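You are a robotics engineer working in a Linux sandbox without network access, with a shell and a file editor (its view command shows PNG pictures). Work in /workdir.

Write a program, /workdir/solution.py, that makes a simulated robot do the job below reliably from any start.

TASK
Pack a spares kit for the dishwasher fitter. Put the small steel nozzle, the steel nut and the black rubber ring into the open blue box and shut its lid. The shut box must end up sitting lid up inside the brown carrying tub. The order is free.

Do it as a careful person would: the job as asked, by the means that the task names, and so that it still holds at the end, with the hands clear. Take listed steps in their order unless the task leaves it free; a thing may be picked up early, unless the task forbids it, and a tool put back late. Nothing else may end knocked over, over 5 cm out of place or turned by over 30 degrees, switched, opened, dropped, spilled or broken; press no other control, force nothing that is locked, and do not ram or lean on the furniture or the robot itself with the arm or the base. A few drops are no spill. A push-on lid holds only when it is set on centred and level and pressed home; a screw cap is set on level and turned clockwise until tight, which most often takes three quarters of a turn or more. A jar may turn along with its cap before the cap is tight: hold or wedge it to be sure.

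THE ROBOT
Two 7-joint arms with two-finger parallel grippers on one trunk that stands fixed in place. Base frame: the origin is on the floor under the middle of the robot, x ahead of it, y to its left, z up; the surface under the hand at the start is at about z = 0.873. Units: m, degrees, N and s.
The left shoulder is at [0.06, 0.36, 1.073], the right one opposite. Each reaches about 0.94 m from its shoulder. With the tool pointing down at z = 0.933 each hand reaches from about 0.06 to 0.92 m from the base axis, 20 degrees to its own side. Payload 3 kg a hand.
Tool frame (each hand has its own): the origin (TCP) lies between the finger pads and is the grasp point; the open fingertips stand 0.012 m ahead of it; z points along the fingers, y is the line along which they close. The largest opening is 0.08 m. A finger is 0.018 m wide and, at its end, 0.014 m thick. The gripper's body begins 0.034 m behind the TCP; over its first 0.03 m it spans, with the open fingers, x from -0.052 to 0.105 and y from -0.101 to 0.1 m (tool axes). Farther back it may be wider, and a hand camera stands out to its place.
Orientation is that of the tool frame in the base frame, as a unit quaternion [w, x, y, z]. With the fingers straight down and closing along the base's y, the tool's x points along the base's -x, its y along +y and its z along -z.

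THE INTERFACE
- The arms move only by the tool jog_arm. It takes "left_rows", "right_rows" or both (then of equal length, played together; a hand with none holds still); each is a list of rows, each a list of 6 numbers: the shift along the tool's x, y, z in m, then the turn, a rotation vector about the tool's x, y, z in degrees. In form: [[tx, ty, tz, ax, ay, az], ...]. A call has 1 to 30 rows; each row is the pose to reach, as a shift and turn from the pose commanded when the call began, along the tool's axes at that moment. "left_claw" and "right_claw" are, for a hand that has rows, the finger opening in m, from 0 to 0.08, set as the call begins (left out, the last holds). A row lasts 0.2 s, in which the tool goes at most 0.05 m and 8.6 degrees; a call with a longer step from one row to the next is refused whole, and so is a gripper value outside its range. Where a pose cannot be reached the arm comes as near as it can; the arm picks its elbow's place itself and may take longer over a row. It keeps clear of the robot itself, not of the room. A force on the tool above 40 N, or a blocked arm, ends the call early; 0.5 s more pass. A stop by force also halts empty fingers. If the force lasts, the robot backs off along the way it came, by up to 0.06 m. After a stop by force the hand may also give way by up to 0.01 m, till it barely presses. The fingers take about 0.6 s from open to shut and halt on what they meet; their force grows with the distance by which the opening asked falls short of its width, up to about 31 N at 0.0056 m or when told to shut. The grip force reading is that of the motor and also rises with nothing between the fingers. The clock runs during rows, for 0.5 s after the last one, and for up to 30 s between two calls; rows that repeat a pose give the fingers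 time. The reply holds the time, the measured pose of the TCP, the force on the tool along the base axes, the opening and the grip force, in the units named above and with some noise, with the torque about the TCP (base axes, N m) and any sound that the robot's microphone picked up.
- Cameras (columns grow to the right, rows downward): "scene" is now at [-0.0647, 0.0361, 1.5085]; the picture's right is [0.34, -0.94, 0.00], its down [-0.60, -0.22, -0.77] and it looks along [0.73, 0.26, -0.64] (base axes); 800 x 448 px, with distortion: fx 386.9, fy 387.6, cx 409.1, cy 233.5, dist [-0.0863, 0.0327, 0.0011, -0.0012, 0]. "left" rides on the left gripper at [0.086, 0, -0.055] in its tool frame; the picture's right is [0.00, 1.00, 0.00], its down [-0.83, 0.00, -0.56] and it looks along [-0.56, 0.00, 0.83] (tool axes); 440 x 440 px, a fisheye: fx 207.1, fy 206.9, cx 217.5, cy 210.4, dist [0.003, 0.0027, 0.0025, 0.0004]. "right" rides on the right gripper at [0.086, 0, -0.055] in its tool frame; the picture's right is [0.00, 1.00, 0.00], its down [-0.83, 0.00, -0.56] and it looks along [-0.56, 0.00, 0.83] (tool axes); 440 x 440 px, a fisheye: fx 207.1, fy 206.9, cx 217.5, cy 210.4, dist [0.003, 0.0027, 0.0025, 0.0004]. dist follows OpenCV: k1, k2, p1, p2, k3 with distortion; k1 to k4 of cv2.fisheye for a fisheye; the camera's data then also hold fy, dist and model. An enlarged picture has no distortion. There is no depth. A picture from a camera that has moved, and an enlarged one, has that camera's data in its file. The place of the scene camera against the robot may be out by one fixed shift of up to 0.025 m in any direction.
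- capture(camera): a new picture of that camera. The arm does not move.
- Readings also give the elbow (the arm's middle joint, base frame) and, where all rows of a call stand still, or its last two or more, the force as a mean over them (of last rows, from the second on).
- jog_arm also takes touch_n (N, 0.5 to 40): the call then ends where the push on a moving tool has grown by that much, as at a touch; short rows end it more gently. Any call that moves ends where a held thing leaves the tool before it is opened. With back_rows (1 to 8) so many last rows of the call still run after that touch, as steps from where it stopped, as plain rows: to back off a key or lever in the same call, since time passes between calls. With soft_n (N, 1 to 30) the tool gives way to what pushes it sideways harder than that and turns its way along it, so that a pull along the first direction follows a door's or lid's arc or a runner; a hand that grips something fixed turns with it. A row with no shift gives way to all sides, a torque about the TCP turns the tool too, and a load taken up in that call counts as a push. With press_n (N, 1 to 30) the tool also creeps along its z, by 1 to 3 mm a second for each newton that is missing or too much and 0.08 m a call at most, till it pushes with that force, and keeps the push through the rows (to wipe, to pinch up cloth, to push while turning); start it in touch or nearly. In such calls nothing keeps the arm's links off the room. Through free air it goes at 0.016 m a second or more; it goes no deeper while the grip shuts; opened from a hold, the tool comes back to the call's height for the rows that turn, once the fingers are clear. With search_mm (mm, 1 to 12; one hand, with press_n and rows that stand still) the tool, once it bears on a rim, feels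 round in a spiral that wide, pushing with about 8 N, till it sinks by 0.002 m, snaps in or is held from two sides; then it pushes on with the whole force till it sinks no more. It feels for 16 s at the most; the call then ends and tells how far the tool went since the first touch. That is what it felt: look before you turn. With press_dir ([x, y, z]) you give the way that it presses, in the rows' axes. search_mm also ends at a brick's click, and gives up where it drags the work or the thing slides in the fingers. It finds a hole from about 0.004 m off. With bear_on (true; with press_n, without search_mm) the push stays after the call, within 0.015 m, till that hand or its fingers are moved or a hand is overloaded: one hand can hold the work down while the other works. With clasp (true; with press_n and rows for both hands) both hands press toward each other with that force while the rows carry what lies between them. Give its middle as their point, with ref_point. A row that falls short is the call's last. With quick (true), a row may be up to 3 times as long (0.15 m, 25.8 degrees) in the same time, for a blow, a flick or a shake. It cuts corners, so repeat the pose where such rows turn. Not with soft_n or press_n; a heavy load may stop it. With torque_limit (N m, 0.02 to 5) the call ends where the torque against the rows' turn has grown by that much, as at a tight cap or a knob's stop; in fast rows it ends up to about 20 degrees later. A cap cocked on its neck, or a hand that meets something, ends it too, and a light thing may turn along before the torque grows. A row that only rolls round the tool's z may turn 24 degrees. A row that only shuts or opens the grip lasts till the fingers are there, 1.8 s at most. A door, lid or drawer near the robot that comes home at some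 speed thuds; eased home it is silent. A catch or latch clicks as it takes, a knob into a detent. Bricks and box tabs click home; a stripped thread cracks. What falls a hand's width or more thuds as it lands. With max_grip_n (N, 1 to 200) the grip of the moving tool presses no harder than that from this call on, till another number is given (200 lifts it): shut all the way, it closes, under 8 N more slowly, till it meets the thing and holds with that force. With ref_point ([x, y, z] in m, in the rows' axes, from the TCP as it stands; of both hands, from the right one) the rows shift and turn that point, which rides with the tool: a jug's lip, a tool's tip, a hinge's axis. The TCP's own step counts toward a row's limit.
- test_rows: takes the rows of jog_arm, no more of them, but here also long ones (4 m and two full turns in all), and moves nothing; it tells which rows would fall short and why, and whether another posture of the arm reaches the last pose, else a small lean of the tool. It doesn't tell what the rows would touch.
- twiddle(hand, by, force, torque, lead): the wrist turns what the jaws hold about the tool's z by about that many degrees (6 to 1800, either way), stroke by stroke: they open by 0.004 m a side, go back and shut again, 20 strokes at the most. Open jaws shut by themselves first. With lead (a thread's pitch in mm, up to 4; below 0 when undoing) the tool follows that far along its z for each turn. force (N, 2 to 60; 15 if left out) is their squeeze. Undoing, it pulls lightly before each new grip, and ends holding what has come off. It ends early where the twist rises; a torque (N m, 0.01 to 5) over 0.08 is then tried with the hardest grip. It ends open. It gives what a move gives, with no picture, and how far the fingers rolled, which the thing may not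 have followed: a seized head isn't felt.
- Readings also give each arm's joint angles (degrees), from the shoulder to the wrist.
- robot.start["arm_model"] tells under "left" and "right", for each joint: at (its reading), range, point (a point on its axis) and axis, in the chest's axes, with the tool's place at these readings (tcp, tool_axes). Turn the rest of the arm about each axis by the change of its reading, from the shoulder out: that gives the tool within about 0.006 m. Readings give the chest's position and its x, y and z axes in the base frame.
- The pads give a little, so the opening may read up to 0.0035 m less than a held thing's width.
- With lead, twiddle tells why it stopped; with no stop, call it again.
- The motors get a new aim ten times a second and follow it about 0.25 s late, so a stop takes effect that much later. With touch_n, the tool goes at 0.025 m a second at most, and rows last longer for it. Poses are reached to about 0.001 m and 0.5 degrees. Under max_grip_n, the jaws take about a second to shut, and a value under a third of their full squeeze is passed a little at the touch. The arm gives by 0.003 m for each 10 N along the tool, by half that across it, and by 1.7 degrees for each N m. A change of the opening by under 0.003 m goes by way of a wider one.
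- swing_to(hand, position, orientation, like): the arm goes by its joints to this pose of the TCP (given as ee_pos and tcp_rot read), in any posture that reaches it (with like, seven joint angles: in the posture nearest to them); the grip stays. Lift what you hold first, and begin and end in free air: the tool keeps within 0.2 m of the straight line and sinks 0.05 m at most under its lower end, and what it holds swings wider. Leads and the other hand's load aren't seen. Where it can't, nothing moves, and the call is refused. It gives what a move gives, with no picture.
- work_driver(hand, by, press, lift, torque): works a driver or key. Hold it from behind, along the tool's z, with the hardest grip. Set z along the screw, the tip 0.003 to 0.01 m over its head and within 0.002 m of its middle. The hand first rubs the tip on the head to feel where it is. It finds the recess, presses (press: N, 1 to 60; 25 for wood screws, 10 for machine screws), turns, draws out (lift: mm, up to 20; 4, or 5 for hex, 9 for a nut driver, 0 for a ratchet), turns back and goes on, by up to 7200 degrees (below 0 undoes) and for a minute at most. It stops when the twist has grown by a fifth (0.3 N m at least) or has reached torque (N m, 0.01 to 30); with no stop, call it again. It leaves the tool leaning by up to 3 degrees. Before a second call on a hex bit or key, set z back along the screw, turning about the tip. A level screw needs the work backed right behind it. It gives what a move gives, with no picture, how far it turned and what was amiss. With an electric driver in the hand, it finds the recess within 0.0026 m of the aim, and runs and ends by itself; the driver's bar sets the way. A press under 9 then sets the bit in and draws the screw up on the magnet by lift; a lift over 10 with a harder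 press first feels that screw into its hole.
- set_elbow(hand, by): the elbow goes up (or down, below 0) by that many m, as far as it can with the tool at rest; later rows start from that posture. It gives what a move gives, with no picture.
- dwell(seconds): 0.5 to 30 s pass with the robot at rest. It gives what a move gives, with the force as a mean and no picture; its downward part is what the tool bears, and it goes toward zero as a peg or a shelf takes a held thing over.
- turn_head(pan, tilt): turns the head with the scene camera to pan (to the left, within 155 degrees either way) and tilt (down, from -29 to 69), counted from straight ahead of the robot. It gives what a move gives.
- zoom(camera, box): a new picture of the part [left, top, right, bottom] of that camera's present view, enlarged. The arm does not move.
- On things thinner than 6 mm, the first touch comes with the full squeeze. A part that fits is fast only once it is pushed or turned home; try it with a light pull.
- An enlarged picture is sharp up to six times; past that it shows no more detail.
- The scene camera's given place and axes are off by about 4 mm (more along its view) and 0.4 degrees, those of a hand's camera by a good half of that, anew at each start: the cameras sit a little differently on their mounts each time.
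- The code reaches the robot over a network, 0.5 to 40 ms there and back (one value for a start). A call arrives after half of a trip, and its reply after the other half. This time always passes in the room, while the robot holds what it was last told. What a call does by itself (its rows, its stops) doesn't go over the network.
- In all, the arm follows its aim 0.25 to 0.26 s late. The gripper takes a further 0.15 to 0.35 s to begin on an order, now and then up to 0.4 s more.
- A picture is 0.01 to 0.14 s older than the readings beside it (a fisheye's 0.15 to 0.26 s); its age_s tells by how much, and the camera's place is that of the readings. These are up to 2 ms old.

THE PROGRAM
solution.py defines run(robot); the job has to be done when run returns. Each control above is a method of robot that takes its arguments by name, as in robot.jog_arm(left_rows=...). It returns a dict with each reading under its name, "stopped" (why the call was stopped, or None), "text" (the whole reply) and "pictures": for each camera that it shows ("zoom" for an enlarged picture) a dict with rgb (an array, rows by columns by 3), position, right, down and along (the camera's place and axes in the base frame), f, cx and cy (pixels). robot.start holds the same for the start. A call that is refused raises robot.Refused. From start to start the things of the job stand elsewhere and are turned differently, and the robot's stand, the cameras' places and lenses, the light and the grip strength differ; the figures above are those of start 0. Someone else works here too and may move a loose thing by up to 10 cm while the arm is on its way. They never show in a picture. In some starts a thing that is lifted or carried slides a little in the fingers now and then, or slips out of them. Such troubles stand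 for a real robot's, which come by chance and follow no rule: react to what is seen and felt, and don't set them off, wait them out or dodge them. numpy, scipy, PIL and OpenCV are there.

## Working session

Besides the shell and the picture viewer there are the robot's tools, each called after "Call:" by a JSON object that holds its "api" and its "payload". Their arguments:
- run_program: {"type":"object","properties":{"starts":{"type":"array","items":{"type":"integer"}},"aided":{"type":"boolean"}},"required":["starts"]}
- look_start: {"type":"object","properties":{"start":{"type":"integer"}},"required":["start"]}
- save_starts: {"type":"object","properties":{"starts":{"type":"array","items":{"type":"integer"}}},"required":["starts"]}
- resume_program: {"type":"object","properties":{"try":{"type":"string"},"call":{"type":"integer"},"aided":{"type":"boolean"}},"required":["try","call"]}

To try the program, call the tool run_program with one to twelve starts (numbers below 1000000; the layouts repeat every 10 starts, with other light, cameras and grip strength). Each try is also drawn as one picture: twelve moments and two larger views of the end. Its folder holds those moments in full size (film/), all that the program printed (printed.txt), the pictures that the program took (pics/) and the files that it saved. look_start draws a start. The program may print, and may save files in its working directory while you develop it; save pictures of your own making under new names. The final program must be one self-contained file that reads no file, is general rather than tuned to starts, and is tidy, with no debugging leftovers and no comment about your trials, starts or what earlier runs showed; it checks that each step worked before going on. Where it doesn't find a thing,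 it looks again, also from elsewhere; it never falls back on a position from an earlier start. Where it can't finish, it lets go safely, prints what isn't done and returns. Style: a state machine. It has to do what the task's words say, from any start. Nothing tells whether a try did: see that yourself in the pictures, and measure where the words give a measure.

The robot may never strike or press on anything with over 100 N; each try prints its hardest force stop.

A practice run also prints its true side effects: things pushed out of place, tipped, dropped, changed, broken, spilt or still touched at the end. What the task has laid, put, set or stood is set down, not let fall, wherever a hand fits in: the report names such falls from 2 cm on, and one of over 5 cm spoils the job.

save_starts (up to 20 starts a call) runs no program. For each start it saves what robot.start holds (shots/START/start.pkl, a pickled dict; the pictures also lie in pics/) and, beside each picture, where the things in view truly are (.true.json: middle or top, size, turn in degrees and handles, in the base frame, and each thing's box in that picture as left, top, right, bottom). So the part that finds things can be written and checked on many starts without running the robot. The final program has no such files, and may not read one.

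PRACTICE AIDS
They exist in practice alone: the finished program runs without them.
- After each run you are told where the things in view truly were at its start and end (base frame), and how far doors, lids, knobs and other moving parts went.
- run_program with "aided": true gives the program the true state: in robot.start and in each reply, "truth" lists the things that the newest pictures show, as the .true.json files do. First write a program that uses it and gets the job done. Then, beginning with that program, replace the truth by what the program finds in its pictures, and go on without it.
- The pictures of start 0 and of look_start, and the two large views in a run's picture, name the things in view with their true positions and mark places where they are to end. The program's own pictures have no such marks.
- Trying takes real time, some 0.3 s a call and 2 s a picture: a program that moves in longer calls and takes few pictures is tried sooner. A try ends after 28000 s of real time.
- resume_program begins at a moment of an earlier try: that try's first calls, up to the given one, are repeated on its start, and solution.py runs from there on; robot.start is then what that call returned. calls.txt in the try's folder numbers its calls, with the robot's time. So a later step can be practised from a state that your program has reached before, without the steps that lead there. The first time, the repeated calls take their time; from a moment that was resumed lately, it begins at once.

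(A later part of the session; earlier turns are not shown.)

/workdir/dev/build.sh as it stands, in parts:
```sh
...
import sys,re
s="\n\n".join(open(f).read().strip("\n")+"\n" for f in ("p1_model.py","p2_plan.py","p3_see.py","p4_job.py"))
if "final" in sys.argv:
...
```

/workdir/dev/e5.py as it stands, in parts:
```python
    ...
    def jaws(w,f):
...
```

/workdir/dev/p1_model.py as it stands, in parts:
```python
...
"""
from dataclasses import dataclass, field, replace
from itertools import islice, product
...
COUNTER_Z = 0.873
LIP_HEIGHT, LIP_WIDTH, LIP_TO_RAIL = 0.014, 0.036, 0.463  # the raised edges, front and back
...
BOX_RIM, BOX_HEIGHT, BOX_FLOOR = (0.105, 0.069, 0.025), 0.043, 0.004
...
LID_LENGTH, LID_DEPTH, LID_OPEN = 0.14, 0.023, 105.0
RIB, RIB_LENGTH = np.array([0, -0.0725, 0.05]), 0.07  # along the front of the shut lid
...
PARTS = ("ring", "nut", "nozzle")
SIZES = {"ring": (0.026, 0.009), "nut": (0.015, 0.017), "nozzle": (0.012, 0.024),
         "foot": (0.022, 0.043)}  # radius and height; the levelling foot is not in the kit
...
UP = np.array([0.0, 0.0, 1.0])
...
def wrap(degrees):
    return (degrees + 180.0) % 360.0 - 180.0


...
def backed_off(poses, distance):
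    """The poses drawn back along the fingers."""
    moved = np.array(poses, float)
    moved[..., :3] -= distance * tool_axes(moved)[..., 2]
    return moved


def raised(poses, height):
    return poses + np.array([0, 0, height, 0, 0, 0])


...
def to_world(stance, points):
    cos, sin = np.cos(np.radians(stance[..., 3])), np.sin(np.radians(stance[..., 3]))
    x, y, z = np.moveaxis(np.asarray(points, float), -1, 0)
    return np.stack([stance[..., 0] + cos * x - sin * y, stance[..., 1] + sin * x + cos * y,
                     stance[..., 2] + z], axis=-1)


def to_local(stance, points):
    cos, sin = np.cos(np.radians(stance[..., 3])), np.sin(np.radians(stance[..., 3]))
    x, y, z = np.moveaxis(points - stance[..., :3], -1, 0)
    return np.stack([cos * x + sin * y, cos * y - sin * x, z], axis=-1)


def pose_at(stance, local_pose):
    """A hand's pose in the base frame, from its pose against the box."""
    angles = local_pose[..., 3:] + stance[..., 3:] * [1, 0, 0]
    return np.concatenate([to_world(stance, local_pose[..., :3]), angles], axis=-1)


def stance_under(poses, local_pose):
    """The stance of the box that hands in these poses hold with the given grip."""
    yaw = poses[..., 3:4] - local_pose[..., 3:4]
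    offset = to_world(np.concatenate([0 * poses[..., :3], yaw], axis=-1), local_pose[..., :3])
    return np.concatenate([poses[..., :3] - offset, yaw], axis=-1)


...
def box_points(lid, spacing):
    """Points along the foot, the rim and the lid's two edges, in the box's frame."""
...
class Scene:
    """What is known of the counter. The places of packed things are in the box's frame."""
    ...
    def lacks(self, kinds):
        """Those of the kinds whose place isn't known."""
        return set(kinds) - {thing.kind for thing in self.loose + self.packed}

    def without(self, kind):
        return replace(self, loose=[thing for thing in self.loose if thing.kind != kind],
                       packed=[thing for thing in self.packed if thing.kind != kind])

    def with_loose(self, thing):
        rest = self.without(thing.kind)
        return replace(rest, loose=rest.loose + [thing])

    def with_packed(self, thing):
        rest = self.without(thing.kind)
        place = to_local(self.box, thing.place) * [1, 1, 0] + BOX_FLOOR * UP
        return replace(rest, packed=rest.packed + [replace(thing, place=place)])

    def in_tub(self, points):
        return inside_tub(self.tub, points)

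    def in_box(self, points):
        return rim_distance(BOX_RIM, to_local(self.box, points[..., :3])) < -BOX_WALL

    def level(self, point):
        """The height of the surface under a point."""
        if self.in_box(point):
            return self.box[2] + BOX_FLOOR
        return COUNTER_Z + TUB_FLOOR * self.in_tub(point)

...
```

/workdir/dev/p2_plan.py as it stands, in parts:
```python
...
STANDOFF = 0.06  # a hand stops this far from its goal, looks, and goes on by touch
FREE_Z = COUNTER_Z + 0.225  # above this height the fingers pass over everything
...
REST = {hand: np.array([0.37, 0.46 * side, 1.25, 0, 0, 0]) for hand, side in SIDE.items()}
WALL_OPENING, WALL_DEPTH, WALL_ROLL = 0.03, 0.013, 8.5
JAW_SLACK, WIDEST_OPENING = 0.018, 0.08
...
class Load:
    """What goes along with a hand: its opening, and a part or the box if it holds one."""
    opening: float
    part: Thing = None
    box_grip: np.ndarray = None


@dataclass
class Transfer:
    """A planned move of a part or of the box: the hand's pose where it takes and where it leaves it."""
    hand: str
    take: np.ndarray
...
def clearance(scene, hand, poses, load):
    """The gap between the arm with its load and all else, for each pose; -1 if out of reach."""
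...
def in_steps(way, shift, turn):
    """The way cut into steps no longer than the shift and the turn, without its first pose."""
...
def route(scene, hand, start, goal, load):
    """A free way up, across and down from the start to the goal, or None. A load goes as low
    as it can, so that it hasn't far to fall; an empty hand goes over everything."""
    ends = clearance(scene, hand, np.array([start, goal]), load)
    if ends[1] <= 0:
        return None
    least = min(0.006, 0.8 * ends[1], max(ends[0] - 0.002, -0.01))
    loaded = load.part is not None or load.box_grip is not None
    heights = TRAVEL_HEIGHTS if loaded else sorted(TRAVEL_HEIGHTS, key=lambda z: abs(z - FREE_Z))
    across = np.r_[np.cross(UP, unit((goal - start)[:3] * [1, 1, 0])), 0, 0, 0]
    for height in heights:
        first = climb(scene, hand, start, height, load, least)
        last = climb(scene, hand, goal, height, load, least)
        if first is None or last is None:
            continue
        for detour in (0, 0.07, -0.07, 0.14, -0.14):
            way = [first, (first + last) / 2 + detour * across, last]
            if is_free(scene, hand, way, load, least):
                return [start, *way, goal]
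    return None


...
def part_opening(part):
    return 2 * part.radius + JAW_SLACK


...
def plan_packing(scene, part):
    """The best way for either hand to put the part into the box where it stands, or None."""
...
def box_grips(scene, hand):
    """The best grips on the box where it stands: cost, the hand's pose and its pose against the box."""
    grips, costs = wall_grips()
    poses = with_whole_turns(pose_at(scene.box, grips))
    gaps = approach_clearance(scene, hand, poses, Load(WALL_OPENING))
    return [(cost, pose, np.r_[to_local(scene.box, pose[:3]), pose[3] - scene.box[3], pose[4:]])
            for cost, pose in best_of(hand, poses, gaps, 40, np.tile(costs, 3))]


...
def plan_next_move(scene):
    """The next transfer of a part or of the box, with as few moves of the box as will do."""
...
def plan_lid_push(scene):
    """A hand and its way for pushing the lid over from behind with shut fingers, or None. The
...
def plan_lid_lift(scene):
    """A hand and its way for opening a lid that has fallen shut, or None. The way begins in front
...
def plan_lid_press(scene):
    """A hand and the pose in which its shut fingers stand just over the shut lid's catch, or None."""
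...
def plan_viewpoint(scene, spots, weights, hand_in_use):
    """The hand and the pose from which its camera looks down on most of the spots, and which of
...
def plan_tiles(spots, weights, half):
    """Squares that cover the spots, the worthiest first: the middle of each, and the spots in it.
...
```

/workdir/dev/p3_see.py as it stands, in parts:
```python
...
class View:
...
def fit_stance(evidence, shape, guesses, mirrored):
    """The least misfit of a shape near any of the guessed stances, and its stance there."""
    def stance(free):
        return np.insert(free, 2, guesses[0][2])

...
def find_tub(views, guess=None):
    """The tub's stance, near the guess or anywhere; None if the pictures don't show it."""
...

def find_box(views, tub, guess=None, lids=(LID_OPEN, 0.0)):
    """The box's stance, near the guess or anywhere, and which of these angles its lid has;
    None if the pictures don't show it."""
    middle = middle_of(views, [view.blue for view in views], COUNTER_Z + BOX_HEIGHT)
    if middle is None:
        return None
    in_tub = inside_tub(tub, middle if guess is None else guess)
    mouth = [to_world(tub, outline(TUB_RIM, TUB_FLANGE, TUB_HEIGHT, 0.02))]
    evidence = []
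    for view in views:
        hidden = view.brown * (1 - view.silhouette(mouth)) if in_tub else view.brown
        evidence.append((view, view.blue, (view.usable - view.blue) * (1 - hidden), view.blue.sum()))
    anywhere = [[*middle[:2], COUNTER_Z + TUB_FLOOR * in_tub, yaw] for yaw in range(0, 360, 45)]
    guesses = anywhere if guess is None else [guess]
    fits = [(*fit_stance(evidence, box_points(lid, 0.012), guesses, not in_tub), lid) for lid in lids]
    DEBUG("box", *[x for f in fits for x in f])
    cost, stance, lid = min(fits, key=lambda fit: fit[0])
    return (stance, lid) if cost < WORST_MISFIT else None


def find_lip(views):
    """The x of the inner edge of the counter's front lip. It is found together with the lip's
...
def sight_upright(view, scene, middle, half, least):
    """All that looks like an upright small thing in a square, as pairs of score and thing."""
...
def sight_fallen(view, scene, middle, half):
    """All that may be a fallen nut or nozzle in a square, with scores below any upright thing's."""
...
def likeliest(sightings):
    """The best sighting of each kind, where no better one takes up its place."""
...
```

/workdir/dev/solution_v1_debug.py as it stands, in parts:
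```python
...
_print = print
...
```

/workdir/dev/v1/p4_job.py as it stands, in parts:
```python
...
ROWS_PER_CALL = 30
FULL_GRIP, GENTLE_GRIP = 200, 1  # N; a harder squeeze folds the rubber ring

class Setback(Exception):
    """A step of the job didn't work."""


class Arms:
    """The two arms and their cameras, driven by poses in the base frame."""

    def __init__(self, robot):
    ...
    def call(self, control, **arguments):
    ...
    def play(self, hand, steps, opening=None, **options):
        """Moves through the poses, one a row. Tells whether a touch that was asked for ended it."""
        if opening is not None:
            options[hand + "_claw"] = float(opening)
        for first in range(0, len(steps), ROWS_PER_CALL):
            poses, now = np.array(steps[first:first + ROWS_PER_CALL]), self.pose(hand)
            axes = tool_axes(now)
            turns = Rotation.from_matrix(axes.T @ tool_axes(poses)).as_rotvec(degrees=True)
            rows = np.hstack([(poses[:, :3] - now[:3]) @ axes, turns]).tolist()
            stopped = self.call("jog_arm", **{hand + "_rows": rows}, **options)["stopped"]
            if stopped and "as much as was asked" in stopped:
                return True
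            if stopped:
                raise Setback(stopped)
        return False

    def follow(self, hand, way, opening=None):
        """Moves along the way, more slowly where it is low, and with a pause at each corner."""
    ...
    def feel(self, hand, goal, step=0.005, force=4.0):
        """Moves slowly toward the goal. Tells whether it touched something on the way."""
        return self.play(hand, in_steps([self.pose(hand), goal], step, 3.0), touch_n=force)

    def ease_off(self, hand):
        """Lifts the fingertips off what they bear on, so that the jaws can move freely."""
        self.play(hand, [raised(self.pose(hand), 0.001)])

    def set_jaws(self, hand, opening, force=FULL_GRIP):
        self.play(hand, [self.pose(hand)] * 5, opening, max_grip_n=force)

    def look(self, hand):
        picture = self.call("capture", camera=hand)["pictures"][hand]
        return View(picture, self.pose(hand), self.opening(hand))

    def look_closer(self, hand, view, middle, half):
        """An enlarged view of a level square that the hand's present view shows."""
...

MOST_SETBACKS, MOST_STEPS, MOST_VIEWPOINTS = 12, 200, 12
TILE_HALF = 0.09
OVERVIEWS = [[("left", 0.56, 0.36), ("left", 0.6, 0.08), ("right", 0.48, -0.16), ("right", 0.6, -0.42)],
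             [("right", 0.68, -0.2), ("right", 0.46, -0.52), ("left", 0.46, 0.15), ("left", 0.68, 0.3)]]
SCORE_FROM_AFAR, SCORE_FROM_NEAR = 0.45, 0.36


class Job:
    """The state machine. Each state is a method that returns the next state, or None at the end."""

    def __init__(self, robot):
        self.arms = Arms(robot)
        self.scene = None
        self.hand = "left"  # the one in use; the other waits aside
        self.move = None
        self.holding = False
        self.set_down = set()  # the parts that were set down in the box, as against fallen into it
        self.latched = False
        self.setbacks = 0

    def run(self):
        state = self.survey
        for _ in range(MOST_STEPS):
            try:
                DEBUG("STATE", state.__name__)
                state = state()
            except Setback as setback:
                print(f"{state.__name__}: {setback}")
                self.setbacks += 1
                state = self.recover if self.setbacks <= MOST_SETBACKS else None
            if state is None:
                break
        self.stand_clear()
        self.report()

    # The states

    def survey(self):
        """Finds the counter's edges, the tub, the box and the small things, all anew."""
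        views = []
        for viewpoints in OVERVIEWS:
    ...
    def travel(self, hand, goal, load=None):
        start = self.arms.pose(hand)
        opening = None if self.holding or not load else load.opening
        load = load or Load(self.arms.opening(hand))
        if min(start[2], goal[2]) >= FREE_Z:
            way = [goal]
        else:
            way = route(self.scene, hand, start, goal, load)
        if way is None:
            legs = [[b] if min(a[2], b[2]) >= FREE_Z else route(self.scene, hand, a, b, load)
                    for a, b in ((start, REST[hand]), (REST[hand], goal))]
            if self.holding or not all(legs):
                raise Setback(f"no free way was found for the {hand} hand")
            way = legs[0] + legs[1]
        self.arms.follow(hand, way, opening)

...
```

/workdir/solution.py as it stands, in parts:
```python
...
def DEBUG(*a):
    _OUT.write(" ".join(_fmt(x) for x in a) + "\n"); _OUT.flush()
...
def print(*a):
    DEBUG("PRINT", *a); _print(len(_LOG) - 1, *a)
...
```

```bash
cd /workdir/dev; python - <<'P'
s=open('p4_job.py').read()
head=s[:s.index('MOST_SETBACKS, MOST_STEPS')]
head=head.replace('''    """A step of the job didn't work."""
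''','''    """A step of the job didn't work."""


class Slip(Setback):
    """The held thing seems to have left the fingers."""
''').replace('''                raise Setback(stopped)''','''                raise (Slip if "left the tool" in stopped else Setback)(stopped)''')
head=head.replace('''        return self.play(hand, in_steps([self.pose(hand), goal], step, 3.0), touch_n=force)''',
'''        return self.play(hand, [*in_steps([self.pose(hand), goal], step, 3.0), goal], touch_n=force)''')
head=head.replace('''        self.play(hand, [self.pose(hand)] * 5, opening, max_grip_n=force)
''','''        """Opens or shuts the jaws. Rubber that gives way between them is taken for a slip, so
        the order is then given again."""
        for _ in range(3):
            with suppress(Slip):
                self.play(hand, [self.pose(hand)] * 5, opening, max_grip_n=force)
                return
''')
head=head.replace('''FULL_GRIP, GENTLE_GRIP = 200, 1  # N; a harder squeeze folds the rubber ring''','''FULL_GRIP, RIB_GRIP, RING_GRIP = 200, 10, 1  # N; a harder squeeze folds the rubber ring''')
body='''MOST_SETBACKS, MOST_STEPS, MOST_VIEWPOINTS = 12, 200, 12
TILE_HALF = 0.09
OVERVIEWS = [[("left", 0.56, 0.36), ("left", 0.6, 0.08), ("right", 0.48, -0.16), ("right", 0.6, -0.42)],
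             [("right", 0.68, -0.2), ("right", 0.46, -0.52), ("left", 0.46, 0.15), ("left", 0.68, 0.3)]]
SCORE_FROM_AFAR, SCORE_FROM_NEAR = 0.45, 0.36
HELD_WIDTHS = {"box": (0.0015, 0.012), "ring": (0.006, 0.06), "nut": (0.006, 0.037),
               "nozzle": (0.006, 0.037)}


def shift_between(stance, other):
    """How far the ends of a box in one stance lie from those in the other."""
    ends = np.array([[BOX_RIM[0], 0, 0], [-BOX_RIM[0], 0, 0]])
    return np.linalg.norm(to_world(stance, ends) - to_world(other, ends), axis=1).max()


class Job:
    """The state machine. Each state is a method that returns the next state, or None at the end."""

    def __init__(self, robot):
        self.arms = Arms(robot)
        self.scene = None
        self.hand = "left"  # the one in use; the other waits aside
        self.move = None
        self.holding = False
        self.set_down = set()  # the parts that were set down in the box, as against fallen into it
        self.unseen = set()  # those of them that the last look into the box didn't show
        self.misses = []  # places where a part was thought to be and wasn't
        self.lid_pushed = False  # as against fallen shut
        self.latched = False
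        self.setbacks = 0

    def run(self):
        state = self.survey
        for _ in range(MOST_STEPS):
            try:
                DEBUG("STATE", state.__name__)
                state = state()
            except Setback as setback:
                print(f"{state.__name__}: {setback}")
                self.setbacks += 1
                state = self.recover if self.setbacks <= MOST_SETBACKS else None
            if state is None:
                break
        self.stand_clear()
        self.report()

    # The states

    def survey(self):
        """Finds the counter's edges, the tub, the box and the small things, all anew."""
        views = []
        for viewpoints in OVERVIEWS:
            for hand, x, y in viewpoints:
                self.go(hand, np.array([x, y, 1.24, 0, 0, 0]))
                views.append(self.arms.look(hand))
            tub = find_tub(views)
            found = None if tub is None else find_box(views, tub)
            if found:
                break
        else:
            print("The tub and the box, standing on its base, were not both found.")
            return None
        scene = Scene(find_lip(views), tub, *found)
        earlier = self.scene or scene
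        if not scene.lid and abs(wrap(scene.box[3] - earlier.box[3])) > 90:
            scene = scene.with_box_reversed()
        self.scene = scene
        self.search([scene.box[:3]] + [thing.place for thing in earlier.loose])
        self.set_down -= {part.kind for part in self.scene.parts}
        return self.choose

    def choose(self):
        """Decides what is to be done next."""
        scene = self.scene
        placed, complete = scene.in_tub(scene.box), self.set_down == set(PARTS)
        if not scene.lid:
            if placed and complete and (self.lid_pushed or not plan_lid_lift(scene)):
                return None if self.latched else self.press_lid
            return self.lift_lid
        for part in scene.parts:
            if scene.in_box(part.place):
                self.move = plan_packing(scene, part)
                if self.move:
                    return self.reach
                self.set_down.add(part.kind)
                self.scene = scene.with_packed(part)
                return self.choose
        if placed and not scene.parts:
            return self.push_lid if complete else None
        self.move = plan_next_move(scene)
        if not self.move:
            raise Setback("no free way was found for the next move")
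        return self.reach

    def reach(self):
        """Brings the open hand over the thing and makes sure of where it is."""
        move, part = self.move, self.move.load.part
        DEBUG("move", move.hand, part.kind if part else "box", move.take, move.leave, part and part.upright)
        empty = Load(part_opening(part) if part else WALL_OPENING)
        self.go(move.hand, backed_off(move.take, STANDOFF), empty)
        if part:
            seen = self.find_again(part)
            self.scene = self.scene.with_loose(seen)
            take = move.take + np.r_[seen.place - part.place, 0, 0, 0]
            self.move = replace(move, take=take, load=replace(move.load, part=seen))
            rest = self.scene.without(part.kind)
        else:
            self.check_box(self.arms.look(move.hand))
            take = pose_at(self.scene.box, move.load.box_grip)
            take[3] = move.take[3] + wrap(take[3] - move.take[3])
            self.move, rest = replace(move, take=take), self.scene
        DEBUG("shift", take - move.take, clearance(rest, move.hand, take[None], empty))
        if clearance(rest, move.hand, take[None], empty)[0] < -0.004:
            return self.choose
        return self.grip

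    def grip(self):
        """Goes down by touch, shuts the jaws and lifts the thing."""
        hand, take, part = self.move.hand, self.move.take, self.move.load.part
        self.arms.follow(hand, [backed_off(take, STANDOFF)])
        if self.arms.feel(hand, backed_off(take, 0.004)):
            raise Setback("the fingers met something on their way down")
        if not part:
            self.arms.feel(hand, take, 0.001)
        elif self.arms.feel(hand, raised(take, -0.005), 0.0007, 2.5) and part.kind != "ring":
            self.arms.ease_off(hand)
        self.squeeze()
        if not self.holds():
            self.misses.append(take[:3])
            self.release()
            raise Setback("what is between the jaws is not as wide as it should be")
        self.holding = True
        if part:
            self.scene = self.scene.without(part.kind)
        self.arms.follow(hand, [backed_off(take, STANDOFF)])
        return self.carry

    def carry(self):
        """Takes the thing to just over its new place; for a part, makes sure of the box there."""
        move = self.move
        if not self.holds():
            raise Setback("the thing didn't come up with the hand")
        self.go(move.hand, backed_off(move.leave, STANDOFF), move.load)
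        if move.load.part:
            before = self.scene.box
            self.check_box(self.arms.look(move.hand))
            shift = to_world(self.scene.box, to_local(before, move.leave[:3])) - move.leave[:3]
            self.move = replace(move, leave=move.leave + np.r_[shift, 0, 0, 0])
        if not self.holds():
            raise Setback("the thing was lost on the way")
        return self.put_down

    def put_down(self):
        """Lowers the thing until it stands, and lets go."""
        hand, leave, load = self.move.hand, self.move.leave, self.move.load
        self.arms.follow(hand, [backed_off(leave, STANDOFF)])
        if not self.lower(leave):
            raise Setback("nothing was felt where the thing was to stand")
        if self.arms.pose(hand)[2] > leave[2] + 0.016:
            raise Setback("the thing met something above its place")
        if load.part:
            self.set_down.add(load.part.kind)
            self.scene = self.scene.with_packed(replace(load.part, place=leave[:3]))
        else:
            self.scene = replace(self.scene, box=stance_under(leave, load.box_grip))
        self.release()
        if not load.part and self.scene.lacks(set(PARTS) - self.set_down):
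            return self.survey
        return self.inspect

    def inspect(self):
        """Looks from above whether the box, its lid, what is in it and the tub are as they should be."""
        scene = self.scene
        floor = to_world(scene.box, list(product(np.linspace(-0.07, 0.07, 5), (-0.035, 0, 0.035), [0.015])))
        viewpoint = plan_viewpoint(replace(scene, lid=LID_OPEN), floor, 1.0, self.hand)
        if not viewpoint:
            raise Setback("the box can't be looked into")
        self.go(*viewpoint[:2])
        view = self.arms.look(self.hand)
        self.check_box(view, 0.04)
        tub = find_tub([view], scene.tub) if scene.in_tub(scene.box) else None
        if tub is not None and shift_between(tub, scene.tub) > 0.03:
            raise Setback("the tub has been moved")
        if scene.lid and self.set_down:
            sightings = self.sight(view, self.scene.box[:3] + BOX_FLOOR * UP)
            self.scene = replace(self.scene, packed=[])
            for thing in likeliest([(score, thing) for score, thing in sightings
                                    if thing.kind in self.set_down and self.scene.in_box(thing.place)]):
                self.scene = self.scene.with_packed(thing)
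            unseen_before, self.unseen = self.unseen, self.scene.lacks(self.set_down)
            if self.unseen - unseen_before:
                raise Setback("a part that was set down is not to be seen in the box")
        return self.choose

    def push_lid(self):
        """Pushes the lid over from behind."""
        plan = plan_lid_push(self.scene)
        if not plan:
            raise Setback("no free way to the back of the lid was found")
        hand, way = plan
        self.go(hand, backed_off(way[0], STANDOFF), Load(0))
        if self.arms.feel(hand, way[0]):
            raise Setback("the fingers met something on their way behind the lid")
        self.lid_pushed, self.latched, self.arms.clicked = True, False, False
        self.arms.play(hand, in_steps([self.arms.pose(hand), *way[1:]], 0.01, 3))
        self.arms.follow(hand, [backed_off(way[-1], STANDOFF)])
        self.scene = replace(self.scene, lid=0.0)
        return self.inspect

    def press_lid(self):
        """Presses the lid home over its catch; harder if no click was heard or it stands high."""
        plan = plan_lid_press(self.scene)
        if not plan:
            raise Setback("no free way to the lid was found")
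        hand, pose = plan
        self.go(hand, backed_off(pose, STANDOFF), Load(0))
        for force in (8, 16, 24):
            self.arms.feel(hand, backed_off(pose, 0.008))
            touched = self.arms.feel(hand, raised(pose, -0.012), 0.001, force)
            self.latched = touched and abs(self.arms.pose(hand)[2] - pose[2] + 0.0015) < 0.003
            DEBUG("press", force, touched, self.arms.pose(hand)[2] - pose[2], self.arms.clicked)
            self.arms.follow(hand, [backed_off(pose, 0.02)])
            if self.latched and self.arms.clicked:
                break
        self.arms.follow(hand, [backed_off(pose, STANDOFF)])
        if not self.latched:
            self.lid_pushed = False
            raise Setback("the lid is not all the way down")
        return self.inspect

    def lift_lid(self):
        """Opens a lid that has fallen shut before its time. The fingers feel for the lid's front,
        which also squares the box up to them."""
        plan = plan_lid_lift(self.scene)
        if not plan:
            raise Setback("no free way to open the lid was found")
        hand, way = plan
        self.go(hand, backed_off(way[0], STANDOFF), Load(WIDEST_OPENING))
        if self.arms.feel(hand, way[0]):
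            raise Setback("the fingers met something on their way to the lid's rib")
        self.arms.feel(hand, way[1] + 0.3 * (way[1] - way[0]), 0.002)
        shift = (self.arms.pose(hand) - way[1]) * [1, 1, 0, 0, 0, 0]
        self.scene = replace(self.scene, box=self.scene.box + shift[:4])
        self.arms.set_jaws(hand, 0, RIB_GRIP)
        if abs(self.arms.opening(hand) - RIB_LENGTH) > 0.004:
            self.arms.set_jaws(hand, WIDEST_OPENING)
            self.arms.feel(hand, way[0])
            self.scene = self.scene.with_box_reversed()
            raise Setback("the lid's rib is not on this side of the box")
        try:
            self.arms.play(hand, in_steps(way[1:] + shift, 0.008, 3))
        finally:
            self.arms.set_jaws(hand, WIDEST_OPENING)
        self.arms.follow(hand, [backed_off(self.arms.pose(hand), STANDOFF)])
        self.scene = replace(self.scene, lid=LID_OPEN)
        return self.survey if self.scene.lacks(set(PARTS) - self.set_down) else self.inspect

    def recover(self):
        """After a setback: sets down what the hand still holds, draws back and starts over."""
        self.put_back()
        self.withdraw()
        return self.survey

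    # Looking

    def search(self, likely):
        """Looks over the counter, the box and the tub until all the small things are found or
        nothing is left to see. It begins round the likely places."""
        bare = self.scene
        wanted = set(SIZES) if bare.lid else set(SIZES) - self.set_down
        spots = np.array(list(product(bare.lip_x + np.arange(0.02, LIP_TO_RAIL, 0.02),
                                      np.arange(-0.74, 0.7, 0.02), [COUNTER_Z + 0.015])))
        weights = sum(1 / (0.06 + np.sum((spots - place) ** 2, axis=1)) for place in likely)
        weights[bare.in_tub(spots)] /= 1 if bare.in_tub(bare.box) else 5
        sightings = []
        for _ in range(MOST_VIEWPOINTS):
            viewpoint = plan_viewpoint(bare, spots, weights, self.hand)
            if not viewpoint:
                return
            hand, pose, shown = viewpoint
            self.go(hand, pose)
            view = self.arms.look(hand)
            seen = np.zeros(len(spots), bool)
            for middle, inside in plan_tiles(spots[shown], weights[shown], TILE_HALF):
                sightings += self.sight(view, np.r_[middle[:2], COUNTER_Z])
                self.scene = bare
                for thing in likeliest([each for each in sightings if each[1].kind in wanted]):
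                    packed = thing.kind in self.set_down and bare.in_box(thing.place)
                    self.scene = self.scene.with_packed(thing) if packed else self.scene.with_loose(thing)
                if not self.scene.lacks(wanted) and not any(map(self.is_doubtful, self.scene.parts)):
                    return
                seen[np.flatnonzero(shown)[inside]] = True
            spots, weights = spots[~seen], weights[~seen]

    def sight(self, view, middle):
        """What an enlarged part of the view shows, as pairs of score and thing. Each miss at a
        place halves the scores there."""
        closer = self.arms.look_closer(self.hand, view, middle, TILE_HALF)
        sightings = (sight_upright(closer, self.scene, middle, TILE_HALF, SCORE_FROM_AFAR)
                     + sight_fallen(closer, self.scene, middle, TILE_HALF))
        DEBUG("tile", middle, *[x for s, t in sightings for x in (t.kind + "~" * (not t.upright), s, t.place[:2])])
        return [(score / 2 ** self.misses_at(thing), thing) for score, thing in sightings
                if 0 < thing.place[0] - self.scene.lip_x < LIP_TO_RAIL]

    def misses_at(self, thing):
        return sum(np.linalg.norm((thing.place - place)[:2]) < 0.012 for place in self.misses)

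    def is_doubtful(self, part):
        """Whether it is worth looking on for something more like the part."""
        return self.misses_at(part) > 0 or not (part.upright or self.setbacks)

    def find_again(self, part):
        """The part as it is seen from just above it. From there the counter mirrors the white
        hand, which hides a fallen part; one that only shows from afar is taken as it showed."""
        if not part.upright or self.misses_at(part):
            return part
        closer = self.arms.look_closer(self.hand, self.arms.look(self.hand), part.place, 0.02)
        sightings = sight_upright(closer, self.scene, part.place, 0.02, SCORE_FROM_NEAR)
        DEBUG("near", *[x for s, t in sightings for x in (t.kind, s, t.place[:2])])
        for thing in likeliest(sightings):
            if thing.kind == part.kind:
                return thing
        self.misses.append(part.place)
        raise Setback(f"the {part.kind} is no longer where it was seen")

    def check_box(self, view, leeway=0.015):
        """Makes sure that the box and its lid are about as they should be, and notes just where."""
        scene = self.scene
        found = find_box([view], scene.tub, scene.box)
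        if not found or shift_between(found[0], scene.box) > leeway:
            raise Setback("the box is not where it should be")
        if found[1] != scene.lid:
            raise Setback("the lid is " + ("open" if found[1] else "shut"))
        self.scene = replace(scene, box=found[0])

    # Handling

    def go(self, hand, goal, load=None):
        """Brings a hand to the goal on a free way, once the other one is out of the way."""
        other = "left" if hand == "right" else "right"
        if np.linalg.norm(self.arms.pose(other)[:3] - REST[other][:3]) > 0.03:
            self.travel(other, REST[other])
        self.hand = hand
        self.travel(hand, goal, load)

    def travel(self, hand, goal, load=None):
        """Brings a hand to the goal. It comes down by touch, in case something has been moved."""
        start = self.arms.pose(hand)
        opening = None if self.holding or not load else load.opening
        load = load or Load(self.arms.opening(hand))
        way = route(self.scene, hand, start, goal, load)
        if way is None:
            legs = [route(self.scene, hand, *leg, load) for leg in ((start, REST[hand]), (REST[hand], goal))]
            if self.holding or not all(legs):
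                raise Setback(f"no free way was found for the {hand} hand")
            way = legs[0] + legs[1]
        descent = goal[2] < min(way[-2][2], FREE_Z)
        self.arms.follow(hand, way[1:-1] if descent else way[1:], opening)
        if descent and self.arms.feel(hand, goal):
            raise Setback("something is in the way down")

    def squeeze(self):
        self.arms.set_jaws(self.hand, 0, RING_GRIP if self.move.load.kind == "ring" else FULL_GRIP)

    def holds(self):
        """Whether what is between the jaws is about as wide as the thing that is being moved."""
        least, most = HELD_WIDTHS[self.move.load.kind]
        return least < self.arms.opening(self.hand) < most

    def lower(self, pose):
        """Lowers the held thing by touch to about the pose. Tells whether it came to bear."""
        return (self.arms.feel(self.hand, backed_off(pose, 0.008), 0.004)
                or self.arms.feel(self.hand, backed_off(pose, -0.008), 0.001))

    def release(self):
        """Opens the jaws and draws the hand back."""
        load = self.move.load
        opening = min(max(load.opening + (0.006 if load.part else 0), self.arms.opening(self.hand) + 0.006),
                      WIDEST_OPENING)
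        self.arms.ease_off(self.hand)
        self.arms.set_jaws(self.hand, opening)
        if self.arms.opening(self.hand) < opening - 0.004:
            self.arms.set_jaws(self.hand, opening)
        self.holding = False
        self.arms.follow(self.hand, [backed_off(self.arms.pose(self.hand), STANDOFF)])

    def put_back(self):
        """Sets a held thing down where it was taken, or failing that right under the hand."""
        if not self.still_holding():
            return
        place = self.move.take
        try:
            self.arms.feel(self.hand, backed_off(self.arms.pose(self.hand), STANDOFF / 2))
            self.travel(self.hand, backed_off(place, STANDOFF), self.move.load)
        except Setback:
            if not self.still_holding():
                return
            place = raised(self.arms.pose(self.hand), place[2] - self.arms.pose(self.hand)[2])
        self.lower(place)
        self.note_load_below()
        self.release()

    def still_holding(self):
        """Squeezes again to tell whether the thing is still in the hand."""
        if self.holding:
            self.squeeze()
            self.holding = self.arms.opening(self.hand) > HELD_WIDTHS[self.move.load.kind][0]
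            if not self.holding:
                self.note_load_below()
        return self.holding

    def note_load_below(self):
        """Notes that the thing that the hand held is now somewhere under it."""
        pose, load = self.arms.pose(self.hand), self.move.load
        if load.part:
            place = np.r_[pose[:2], self.scene.level(pose[:3])]
            self.scene = self.scene.with_loose(replace(load.part, place=place))
        else:
            x, y, _, yaw = stance_under(pose, load.box_grip)
            self.scene = replace(self.scene, box=np.array([x, y, COUNTER_Z, yaw]))

    def withdraw(self):
        """Takes the empty hand up and aside, by touch if the model shows no free way."""
        hand, pose = self.hand, self.arms.pose(self.hand)
        if pose[2] < FREE_Z:
            self.arms.feel(hand, backed_off(pose, STANDOFF))
            try:
                self.travel(hand, REST[hand])
            except Setback:
                pose = self.arms.pose(hand)
                self.arms.feel(hand, raised(pose, FREE_Z + 0.01 - pose[2]), force=10)
        self.arms.set_jaws(hand, WALL_OPENING)

    def stand_clear(self):
        for step in (self.put_back, self.withdraw, lambda: self.go(self.hand, REST[self.hand])):
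            try:
                step()
            except Setback as setback:
                print(f"standing clear: {setback}")

    def report(self):
        undone = [f"the {kind} is not in the box" for kind in PARTS if kind not in self.set_down]
        if self.scene is None or not self.scene.in_tub(self.scene.box):
            undone.append("the box is not in the tub")
        if not self.latched:
            undone.append("the lid is not pressed shut")
        for kind in self.unseen & self.set_down:
            print(f"The {kind} was set down in the box, but couldn't be made out there afterwards.")
        print("Not done: " + "; ".join(undone) + "." if undone else "The kit is packed, shut and in the tub.")


def run(robot):
    Job(robot).run()
'''
open('p4_job.py','w').write(head+body)
def sub(f,a,b):
    s=open(f).read(); assert s.count(a)==1,(f,a,s.count(a)); open(f,'w').write(s.replace(a,b))
sub('p1_model.py','from dataclasses','from contextlib import suppress\nfrom dataclasses')
sub('p1_model.py','''    def in_tub(self, points):''','''    def with_box_reversed(self):
        """The scene with the box turned half round; shut, it looks the same either way."""
        return replace(self, box=np.r_[self.box[:3], wrap(self.box[3] + 180)])

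    def in_tub(self, points):''')
sub('p2_plan.py','''    box_grip: np.ndarray = None

''','''    box_grip: np.ndarray = None

    @property
    def kind(self):
        return self.part.kind if self.part else "box"

''')
sub('p2_plan.py','''    ends = clearance(scene, hand, np.array([start, goal]), load)
''','''    if min(start[2], goal[2]) >= FREE_Z and load.box_grip is None:
        return [start, goal]
    ends = clearance(scene, hand, np.array([start, goal]), load)
''')
sub('p3_see.py','def find_box(views, tub, guess=None, lids=(LID_OPEN, 0.0)):\n    """The box\'s stance, near the guess or anywhere, and which of these angles its lid has;\n    None if the pictures don\'t show it."""','def find_box(views, tub, guess=None):\n    """The box\'s stance, near the guess or anywhere, and the angle of its lid, which rests only\n    open or shut; None if the pictures don\'t show it."""')
sub('p3_see.py','''    fits = [(*fit_stance(evidence, box_points(lid, 0.012), guesses, not in_tub), lid) for lid in lids]''','''    fits = [(*fit_stance(evidence, box_points(lid, 0.012), guesses, not in_tub), lid)
            for lid in (LID_OPEN, 0.0)]''')
P
./build.sh; python -m pyflakes ../solution.py 2>&1 | head; grep -h "^box" /workdir/runs/01[89]*/trace.txt | awk 'NF>8' | head -50
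```

```text
python3.13: No module named pyflakes
box 0.048 [0.644 -0.067 0.873 113.8] 105.000 0.320 [0.602 -0.095 0.873 13.7] 0.000
box 0.020 [0.650 0.345 0.878 184.1] 105.000 0.501 [0.651 0.343 0.878 186.4] 0.000
box 0.027 [0.651 0.345 0.878 184.4] 105.000 0.511 [0.652 0.343 0.878 186.1] 0.000
box 0.042 [0.651 0.345 0.878 184.4] 105.000 0.531 [0.652 0.345 0.878 184.1] 0.000
box 0.041 [0.650 0.429 0.878 4.2] 105.000 0.464 [0.644 0.514 0.878 6.9] 0.000
box 0.047 [0.650 0.429 0.878 4.2] 105.000 0.466 [0.647 0.520 0.878 -4.0] 0.000
box 0.512 [0.652 0.359 0.878 5.7] 105.000 0.047 [0.650 0.426 0.878 4.3] 0.000
box 0.530 [0.653 0.357 0.878 5.4] 105.000 0.046 [0.650 0.427 0.878 3.8] 0.000
box 0.027 [0.743 -0.108 0.873 53.1] 105.000 0.344 [0.702 -0.092 0.873 272.4] 0.000
box 0.017 [0.613 0.005 0.873 -30.2] 105.000 0.538 [0.618 0.013 0.873 -23.7] 0.000
box 0.019 [0.613 0.004 0.873 -29.8] 105.000 0.532 [0.618 0.012 0.873 -24.6] 0.000
box 0.031 [0.613 0.004 0.873 -29.9] 105.000 0.548 [0.618 0.013 0.873 -23.6] 0.000
box 0.035 [0.612 0.004 0.873 -29.9] 105.000 0.557 [0.615 0.010 0.873 -27.8] 0.000
box 0.044 [0.639 0.370 0.878 -90.4] 105.000 0.489 [0.716 0.370 0.878 -91.5] 0.000
box 0.594 [0.562 0.370 0.878 -90.4] 105.000 0.033 [0.638 0.370 0.878 -90.4] 0.000
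box 0.588 [0.562 0.368 0.878 -88.6] 105.000 0.032 [0.637 0.370 0.878 -90.3] 0.000
box 0.038 [0.718 -0.007 0.873 292.4] 105.000 0.398 [0.753 0.001 0.873 17.5] 0.000
box 0.027 [0.718 -0.004 0.873 292.2] 105.000 0.515 [0.719 -0.003 0.873 292.0] 0.000
box 0.038 [0.718 -0.005 0.873 292.3] 105.000 0.534 [0.719 -0.004 0.873 291.6] 0.000
box 0.033 [0.717 -0.005 0.873 292.3] 105.000 0.474 [0.773 0.026 0.873 230.2] 0.000
box 0.039 [0.659 0.424 0.878 375.4] 105.000 0.471 [0.635 0.519 0.878 370.3] 0.000
box 0.541 [0.675 0.351 0.878 374.4] 105.000 0.050 [0.660 0.422 0.878 375.8] 0.000
box 0.541 [0.675 0.351 0.878 375.5] 105.000 0.052 [0.660 0.422 0.878 375.5] 0.000
box 0.027 [0.683 -0.116 0.873 44.2] 105.000 0.333 [0.663 -0.106 0.873 229.8] 0.000
box 0.019 [0.601 -0.080 0.873 -0.030] 105.000 0.500 [0.599 0.030 0.873 -5.2] 0.000
box 0.021 [0.601 -0.080 0.873 0.261] 105.000 0.496 [0.601 0.030 0.873 -4.7] 0.000
box 0.035 [0.601 -0.081 0.873 0.114] 105.000 0.492 [0.603 0.030 0.873 -5.8] 0.000
box 0.040 [0.602 -0.080 0.873 0.142] 105.000 0.489 [0.602 0.030 0.873 -4.4] 0.000
box 0.034 [0.551 0.333 0.878 -17.6] 105.000 0.448 [0.580 0.425 0.878 -11.8] 0.000
box 0.540 [0.528 0.266 0.878 -17.8] 105.000 0.034 [0.550 0.332 0.878 -17.8] 0.000
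box 0.543 [0.528 0.265 0.878 -17.7] 105.000 0.036 [0.549 0.332 0.878 -17.9] 0.000
box 0.040 [0.572 -0.232 0.873 88.5] 105.000 0.271 [0.531 -0.230 0.873 164.8] 0.000
box 0.247 [0.587 -0.198 0.873 62.5] 105.000 0.046 [0.571 -0.194 0.873 68.8] 0.000
box 0.032 [0.762 -0.238 0.873 102.7] 105.000 0.319 [0.735 -0.239 0.873 273.3] 0.000
box 0.022 [0.617 -0.121 0.873 -89.6] 105.000 0.487 [0.620 -0.119 0.873 -90.6] 0.000
box 0.024 [0.617 -0.120 0.873 -89.8] 105.000 0.492 [0.622 -0.116 0.873 -88.1] 0.000
box 0.037 [0.617 -0.121 0.873 -89.4] 105.000 0.497 [0.718 -0.124 0.873 -106.6] 0.000
box 0.044 [0.617 -0.121 0.873 -89.8] 105.000 0.515 [0.620 -0.121 0.873 -89.1] 0.000
box 0.059 [0.585 0.315 0.878 -15.2] 105.000 0.523 [0.585 0.315 0.878 -15.4] 0.000
box 0.722 [0.585 0.288 0.878 72.7] 105.000 0.064 [0.583 0.316 0.878 -15.3] 0.000
box 0.697 [0.611 0.279 0.878 65.2] 105.000 0.064 [0.584 0.314 0.878 -15.4] 0.000
box 0.039 [0.679 -0.258 0.873 83.8] 105.000 0.307 [0.645 -0.254 0.873 276.5] 0.000
box 0.035 [0.684 -0.260 0.873 83.9] 105.000 0.490 [0.581 -0.253 0.873 93.0] 0.000
box 0.026 [0.647 0.160 0.878 -2.4] 105.000 0.524 [0.646 0.162 0.878 -1.742] 0.000
box 0.037 [0.646 0.159 0.878 -2.3] 105.000 0.548 [0.646 0.207 0.878 -17.2] 0.000
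box 0.046 [0.646 0.159 0.878 -2.2] 105.000 0.556 [0.645 0.161 0.878 -2.5] 0.000
box 0.736 [0.656 0.166 0.878 -1.601] 105.000 0.053 [0.649 0.162 0.878 -1.513] 0.000
box 0.747 [0.654 0.164 0.878 -3.7] 105.000 0.055 [0.648 0.161 0.878 -2.4] 0.000
box 0.048 [0.759 -0.212 0.873 177.1] 105.000 0.345 [0.744 -0.251 0.873 274.0] 0.000
box 0.015 [0.761 -0.214 0.873 177.0] 105.000 0.455 [0.754 -0.312 0.873 182.2] 0.000
```

```bash
cd /workdir/dev; cat > ed.py <<'P'
def sub(f,a,b):
    s=open(f).read(); assert s.count(a)==1,(f,a,s.count(a)); open(f,'w').write(s.replace(a,b))
P
python - <<'P'
from ed import sub
sub('p2_plan.py',' >= FREE_Z and load.box_grip is None:',' >= FREE_Z:')
sub('p2_plan.py','''    return [(cost, pose, np.r_[to_local(scene.box, pose[:3]), pose[3] - scene.box[3], pose[4:]])
''','''    return [(cost, pose, pose_against(scene.box, pose))
''')
sub('p1_model.py','''def stance_under(''','''def pose_against(stance, pose):
    """A hand's pose against the box, from its pose in the base frame."""
    angles = pose[..., 3:] - stance[..., 3:] * [1, 0, 0]
    return np.concatenate([to_local(stance, pose[..., :3]), angles], axis=-1)


def stance_under(''')
sub('p3_see.py','''def find_box(views, tub, guess=None):
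    """The box's stance, near the guess or anywhere, and the angle of its lid, which rests only
    open or shut; None if the pictures don't show it."""''','''def find_box(views, tub, guess=None, lids=(LID_OPEN, 0.0)):
    """The box's stance, near the guess or anywhere, and which of these angles its lid has;
    None if the pictures don't show it."""''')
sub('p3_see.py','''lid)
            for lid in (LID_OPEN, 0.0)]''','''lid) for lid in lids]''')
f='p4_job.py'
sub(f,'''        found = find_box([view], scene.tub, scene.box)
        if not found or shift_between(found[0], scene.box) > leeway:
            raise Setback("the box is not where it should be")
        if found[1] != scene.lid:
            raise Setback("the lid is " + ("open" if found[1] else "shut"))
        self.scene = replace(scene, box=found[0])
''','''        found = find_box([view], scene.tub, scene.box, [scene.lid])
        if not found or shift_between(found[0], scene.box) > leeway:
            raise Setback("the box or its lid is not where it should be")
        self.scene = replace(scene, box=found[0])

    def realigned(self, poses):
        """Poses that were planned against the box, corrected by a look at it from the hand."""
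        local = pose_against(self.scene.box, poses)
        self.check_box(self.arms.look(self.hand), 0.015)
        return pose_at(self.scene.box, local)
''')
sub(f,'def check_box(self, view, leeway=0.015)','def check_box(self, view, leeway)')
sub(f,'''            self.check_box(self.arms.look(move.hand))
            take = pose_at(self.scene.box, move.load.box_grip)
            take[3] = move.take[3] + wrap(take[3] - move.take[3])
''','''            take = self.realigned(move.take)
''')
sub(f,'''            before = self.scene.box
            self.check_box(self.arms.look(move.hand))
            shift = to_world(self.scene.box, to_local(before, move.leave[:3])) - move.leave[:3]
            self.move = replace(move, leave=move.leave + np.r_[shift, 0, 0, 0])
''','''            self.move = replace(move, leave=self.realigned(move.leave))
''')
sub(f,'''        if self.arms.feel(hand, way[0]):
            raise Setback("the fingers met something on their way to the lid's rib")
        self.arms.feel(hand, way[1] + 0.3 * (way[1] - way[0]), 0.002)''','''        way = self.realigned(way)
        if self.arms.feel(hand, way[0]):
            raise Setback("the fingers met something on their way to the lid's rib")
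        self.arms.feel(hand, way[1] + 0.4 * (way[1] - way[0]), 0.002)''')
sub(f,'''        self.set_down -= {part.kind for part in self.scene.parts}
''','')
sub(f,'''        if not scene.lid and abs(wrap(scene.box[3] - earlier.box[3])) > 90:
''','''        if scene.lid:
            self.lid_pushed = self.latched = False
        elif abs(wrap(scene.box[3] - earlier.box[3])) > 90:
''')
sub(f,'self.lid_pushed, self.latched, self.arms.clicked = True, False, False','self.lid_pushed, self.arms.clicked = True, False')
sub(f,'''        if part:
            self.scene = self.scene.without(part.kind)
        self.arms.follow''','''        if part:
            self.set_down.discard(part.kind)
            self.scene = self.scene.without(part.kind)
        self.arms.follow''')
sub(f,'''        place halves the scores there."""''','''        place halves the scores there, and the third rules it out."""''')
sub(f,'''                if 0 < thing.place[0] - self.scene.lip_x < LIP_TO_RAIL]''','''                if 0 < thing.place[0] - self.scene.lip_x < LIP_TO_RAIL and self.misses_at(thing) < 3]''')
sub(f,'''        if not part.upright or self.misses_at(part):
            return part
''','''        if not part.upright:
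            return part
''')
sub(f,'''                return thing
        self.misses''','''                return thing
        if self.misses_at(part):
            return part
        self.misses''')
sub(f,'''        undone = [f"the {kind} is not in the box" for kind in PARTS if kind not in self.set_down]
''','''        inside = self.set_down - {part.kind for part in self.scene.parts} if self.scene else set()
        undone = [f"the {kind} is not in the box" for kind in PARTS if kind not in inside]
''')
sub(f,'self.unseen & self.set_down','self.unseen & inside')
P
cat > x3.py <<'P'
# fault injection: let go of the held thing part-way through a carry
_travel = Job.travel
_F = {}
def _faulty(self, hand, goal, load=None):
    if self.holding and _F.get(load.kind):
        frac, tilt = _F[load.kind].pop(0)
        if frac is not None:
            a = self.arms
            way = in_steps(route(self.scene, hand, a.pose(hand), goal, load), 0.025, 7)
            n = max(1, int(frac * len(way)))
            a.play(hand, list(way[:n]))
            if tilt:
                p = a.pose(hand) + [0, 0, 0, 0, 0, tilt]
                if clearance(self.scene, hand, p[None], load)[0] > 0: a.follow(hand, [p])
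            a.set_jaws(hand, 0.06); a.call('dwell', seconds=1)
            _print('INJECT', load.kind, a.pose(hand).round(2))
            raise Slip('injected')
    return _travel(self, hand, goal, load)
Job.travel = _faulty
_run0 = _run
def _run(robot):
    rng = np.random.default_rng(int(robot.start['left_ee_pos'][0] * 1e4) + SEED)
    _F.update(FAULTS(rng))
    _run0(robot)
P
cat > f_a.py <<'P'
SEED = 0
def FAULTS(rng): return {'nozzle': [(rng.uniform(0, 1), 20)], 'box': [(rng.uniform(0.0, 0.3), 0)]}
P
./build.sh x3.py f_a.py
```

```text
(no output)
```

Call:
{"api": "run_program", "payload": {"starts": [20,22,24], "aided": true}}

```text
start 20: the program ran to its end; ended at 735 s after 425 calls; force stops 0; side effects: none; picture: runs/024_start20/film.png
truly, at the start (base frame, m): rinse nozzle middle [0.512, 0.023, 0.885], turned 102.0 degrees; lunch box middle [0.647, -0.067, 0.894], turned 114.0 degrees; wash arm nut middle [0.416, -0.21, 0.881], turned -173.0 degrees; drain seal middle [0.445, -0.27, 0.876], turned 76.0 degrees; clearing tub middle [0.65, 0.35, 0.938], turned -86.0 degrees; lunch box lid middle [0.545, -0.112, 0.983], turned to 105.0 degrees (shut 0.0, open 105.0)
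truly, at the end (base frame, m): rinse nozzle middle [0.512, 0.023, 0.885], turned 102.0 degrees; lunch box middle [0.662, 0.006, 0.894], turned 138.0 degrees; wash arm nut middle [0.416, -0.21, 0.881], turned -173.0 degrees; drain seal middle [0.705, -0.008, 0.88], turned 166.0 degrees; clearing tub middle [0.65, 0.35, 0.938], turned -86.0 degrees; lunch box lid middle [0.586, -0.077, 0.983], turned to 105.0 degrees (shut 0.0, open 105.0)
truly, parts that move: lunch box lid turns from 0 (shut) to 105 (open) degrees: 105 at the start, 105 to 105 on the way, 105 at the end
35 reach: the box or its lid is not where it should be
77 choose: no free way was found for the next move
103 choose: no free way was found for the next move
135 choose: no free way was found for the next move
167 choose: no free way was found for the next move
199 choose: no free way was found for the next move
231 choose: no free way was found for the next move
263 choose: no free way was found for the next move
295 choose: no free way was found for the next move
327 choose: no free way was found for the next move
359 choose: no free way was found for the next move
391 choose: no free way was found for the next move
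423 choose: no free way was found for the next move
425 Not done: the nut is not in the box; the nozzle is not in the box; the box is not in the tub; the lid is not pressed shut.
cpu 308 pics 274

start 22: the program ran to its end; ended at 512 s after 240 calls; force stops 0; side effects: none; picture: runs/024_start22/film.png
truly, at the start (base frame, m): rinse nozzle middle [0.47, 0.05, 0.885], turned -171.0 degrees; lunch box middle [0.718, -0.005, 0.894], turned -68.0 degrees; wash arm nut middle [0.538, -0.097, 0.881], turned 72.0 degrees; drain seal middle [0.632, -0.299, 0.876], turned 143.0 degrees; clearing tub middle [0.666, 0.424, 0.938], turned -74.0 degrees; lunch box lid middle [0.821, 0.037, 0.983], turned to 105.0 degrees (shut 0.0, open 105.0)
truly, at the end (base frame, m): rinse nozzle middle [0.62, 0.451, 0.892], turned 175.0 degrees; lunch box middle [0.67, 0.436, 0.899], turned 16.0 degrees; wash arm nut middle [0.653, 0.476, 0.89], turned 147.0 degrees; drain seal middle [0.728, 0.415, 0.885], turned -162.0 degrees; clearing tub middle [0.665, 0.426, 0.938], turned -74.0 degrees; lunch box lid middle [0.671, 0.433, 0.945], turned to -0.0 degrees (shut 0.0, open 105.0)
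truly, parts that move: lunch box lid turns from 0 (shut) to 105 (open) degrees: 105 at the start, -0 to 105 on the way, -0 at the end
INJECT nozzle [ 0.54  0.04  0.95 -0.79 -0.14 20.03]
88 carry: injected
INJECT box [ 6.600e-01  1.000e-02  1.060e+00 -5.653e+01  8.570e+00  5.000e-02]
148 carry: injected
196 inspect: the box or its lid is not where it should be
240 The kit is packed, shut and in the tub.
cpu 72 pics 72

start 24: the program ran to its end; ended at 1143 s after 542 calls; force stops 0; side effects: nozzle was dropped, not set down; rinse nozzle was let fall 17 cm into its place; picture: runs/024_start24/film.png
truly, at the start (base frame, m): rinse nozzle middle [0.547, -0.06, 0.885], turned -16.0 degrees; lunch box middle [0.572, -0.234, 0.894], turned 89.0 degrees; wash arm nut middle [0.494, -0.395, 0.881], turned 139.0 degrees; drain seal middle [0.517, -0.46, 0.876], turned -174.0 degrees; clearing tub middle [0.547, 0.247, 0.938], turned -87.0 degrees; lunch box lid middle [0.46, -0.232, 0.983], turned to 105.0 degrees (shut 0.0, open 105.0)
truly, at the end (base frame, m): rinse nozzle middle [0.478, 0.064, 0.888], turned -29.0 degrees; lunch box middle [0.544, 0.271, 0.899], turned -87.0 degrees; wash arm nut middle [0.523, 0.28, 0.89], turned 167.0 degrees; drain seal middle [0.539, 0.229, 0.885], turned 150.0 degrees; clearing tub middle [0.547, 0.247, 0.938], turned -87.0 degrees; lunch box lid middle [0.655, 0.277, 0.988], turned to 105.0 degrees (shut 0.0, open 105.0)
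truly, parts that move: lunch box lid turns from 0 (shut) to 105 (open) degrees: 105 at the start, 105 to 105 on the way, 105 at the end
INJECT box [ 5.6000e-01 -1.1000e-01  1.0600e+00 -1.7596e+02  8.5800e+00 -1.2170e+01]
78 carry: injected
115 carry: the right hand fell short of its goal
160 carry: the right hand fell short of its goal
204 carry: the right hand fell short of its goal
247 carry: the right hand fell short of its goal
INJECT nozzle [ 5.200e-01  1.400e-01  1.060e+00  6.254e+01 -2.000e-02  7.920e+00]
369 carry: injected
396 choose: no free way was found for the next move
420 choose: no free way was found for the next move
444 choose: no free way was found for the next move
468 choose: no free way was found for the next move
492 choose: no free way was found for the next move
516 choose: no free way was found for the next move
540 choose: no free way was found for the next move
542 Not done: the nozzle is not in the box; the lid is not pressed shut.
cpu 323 pics 244
```

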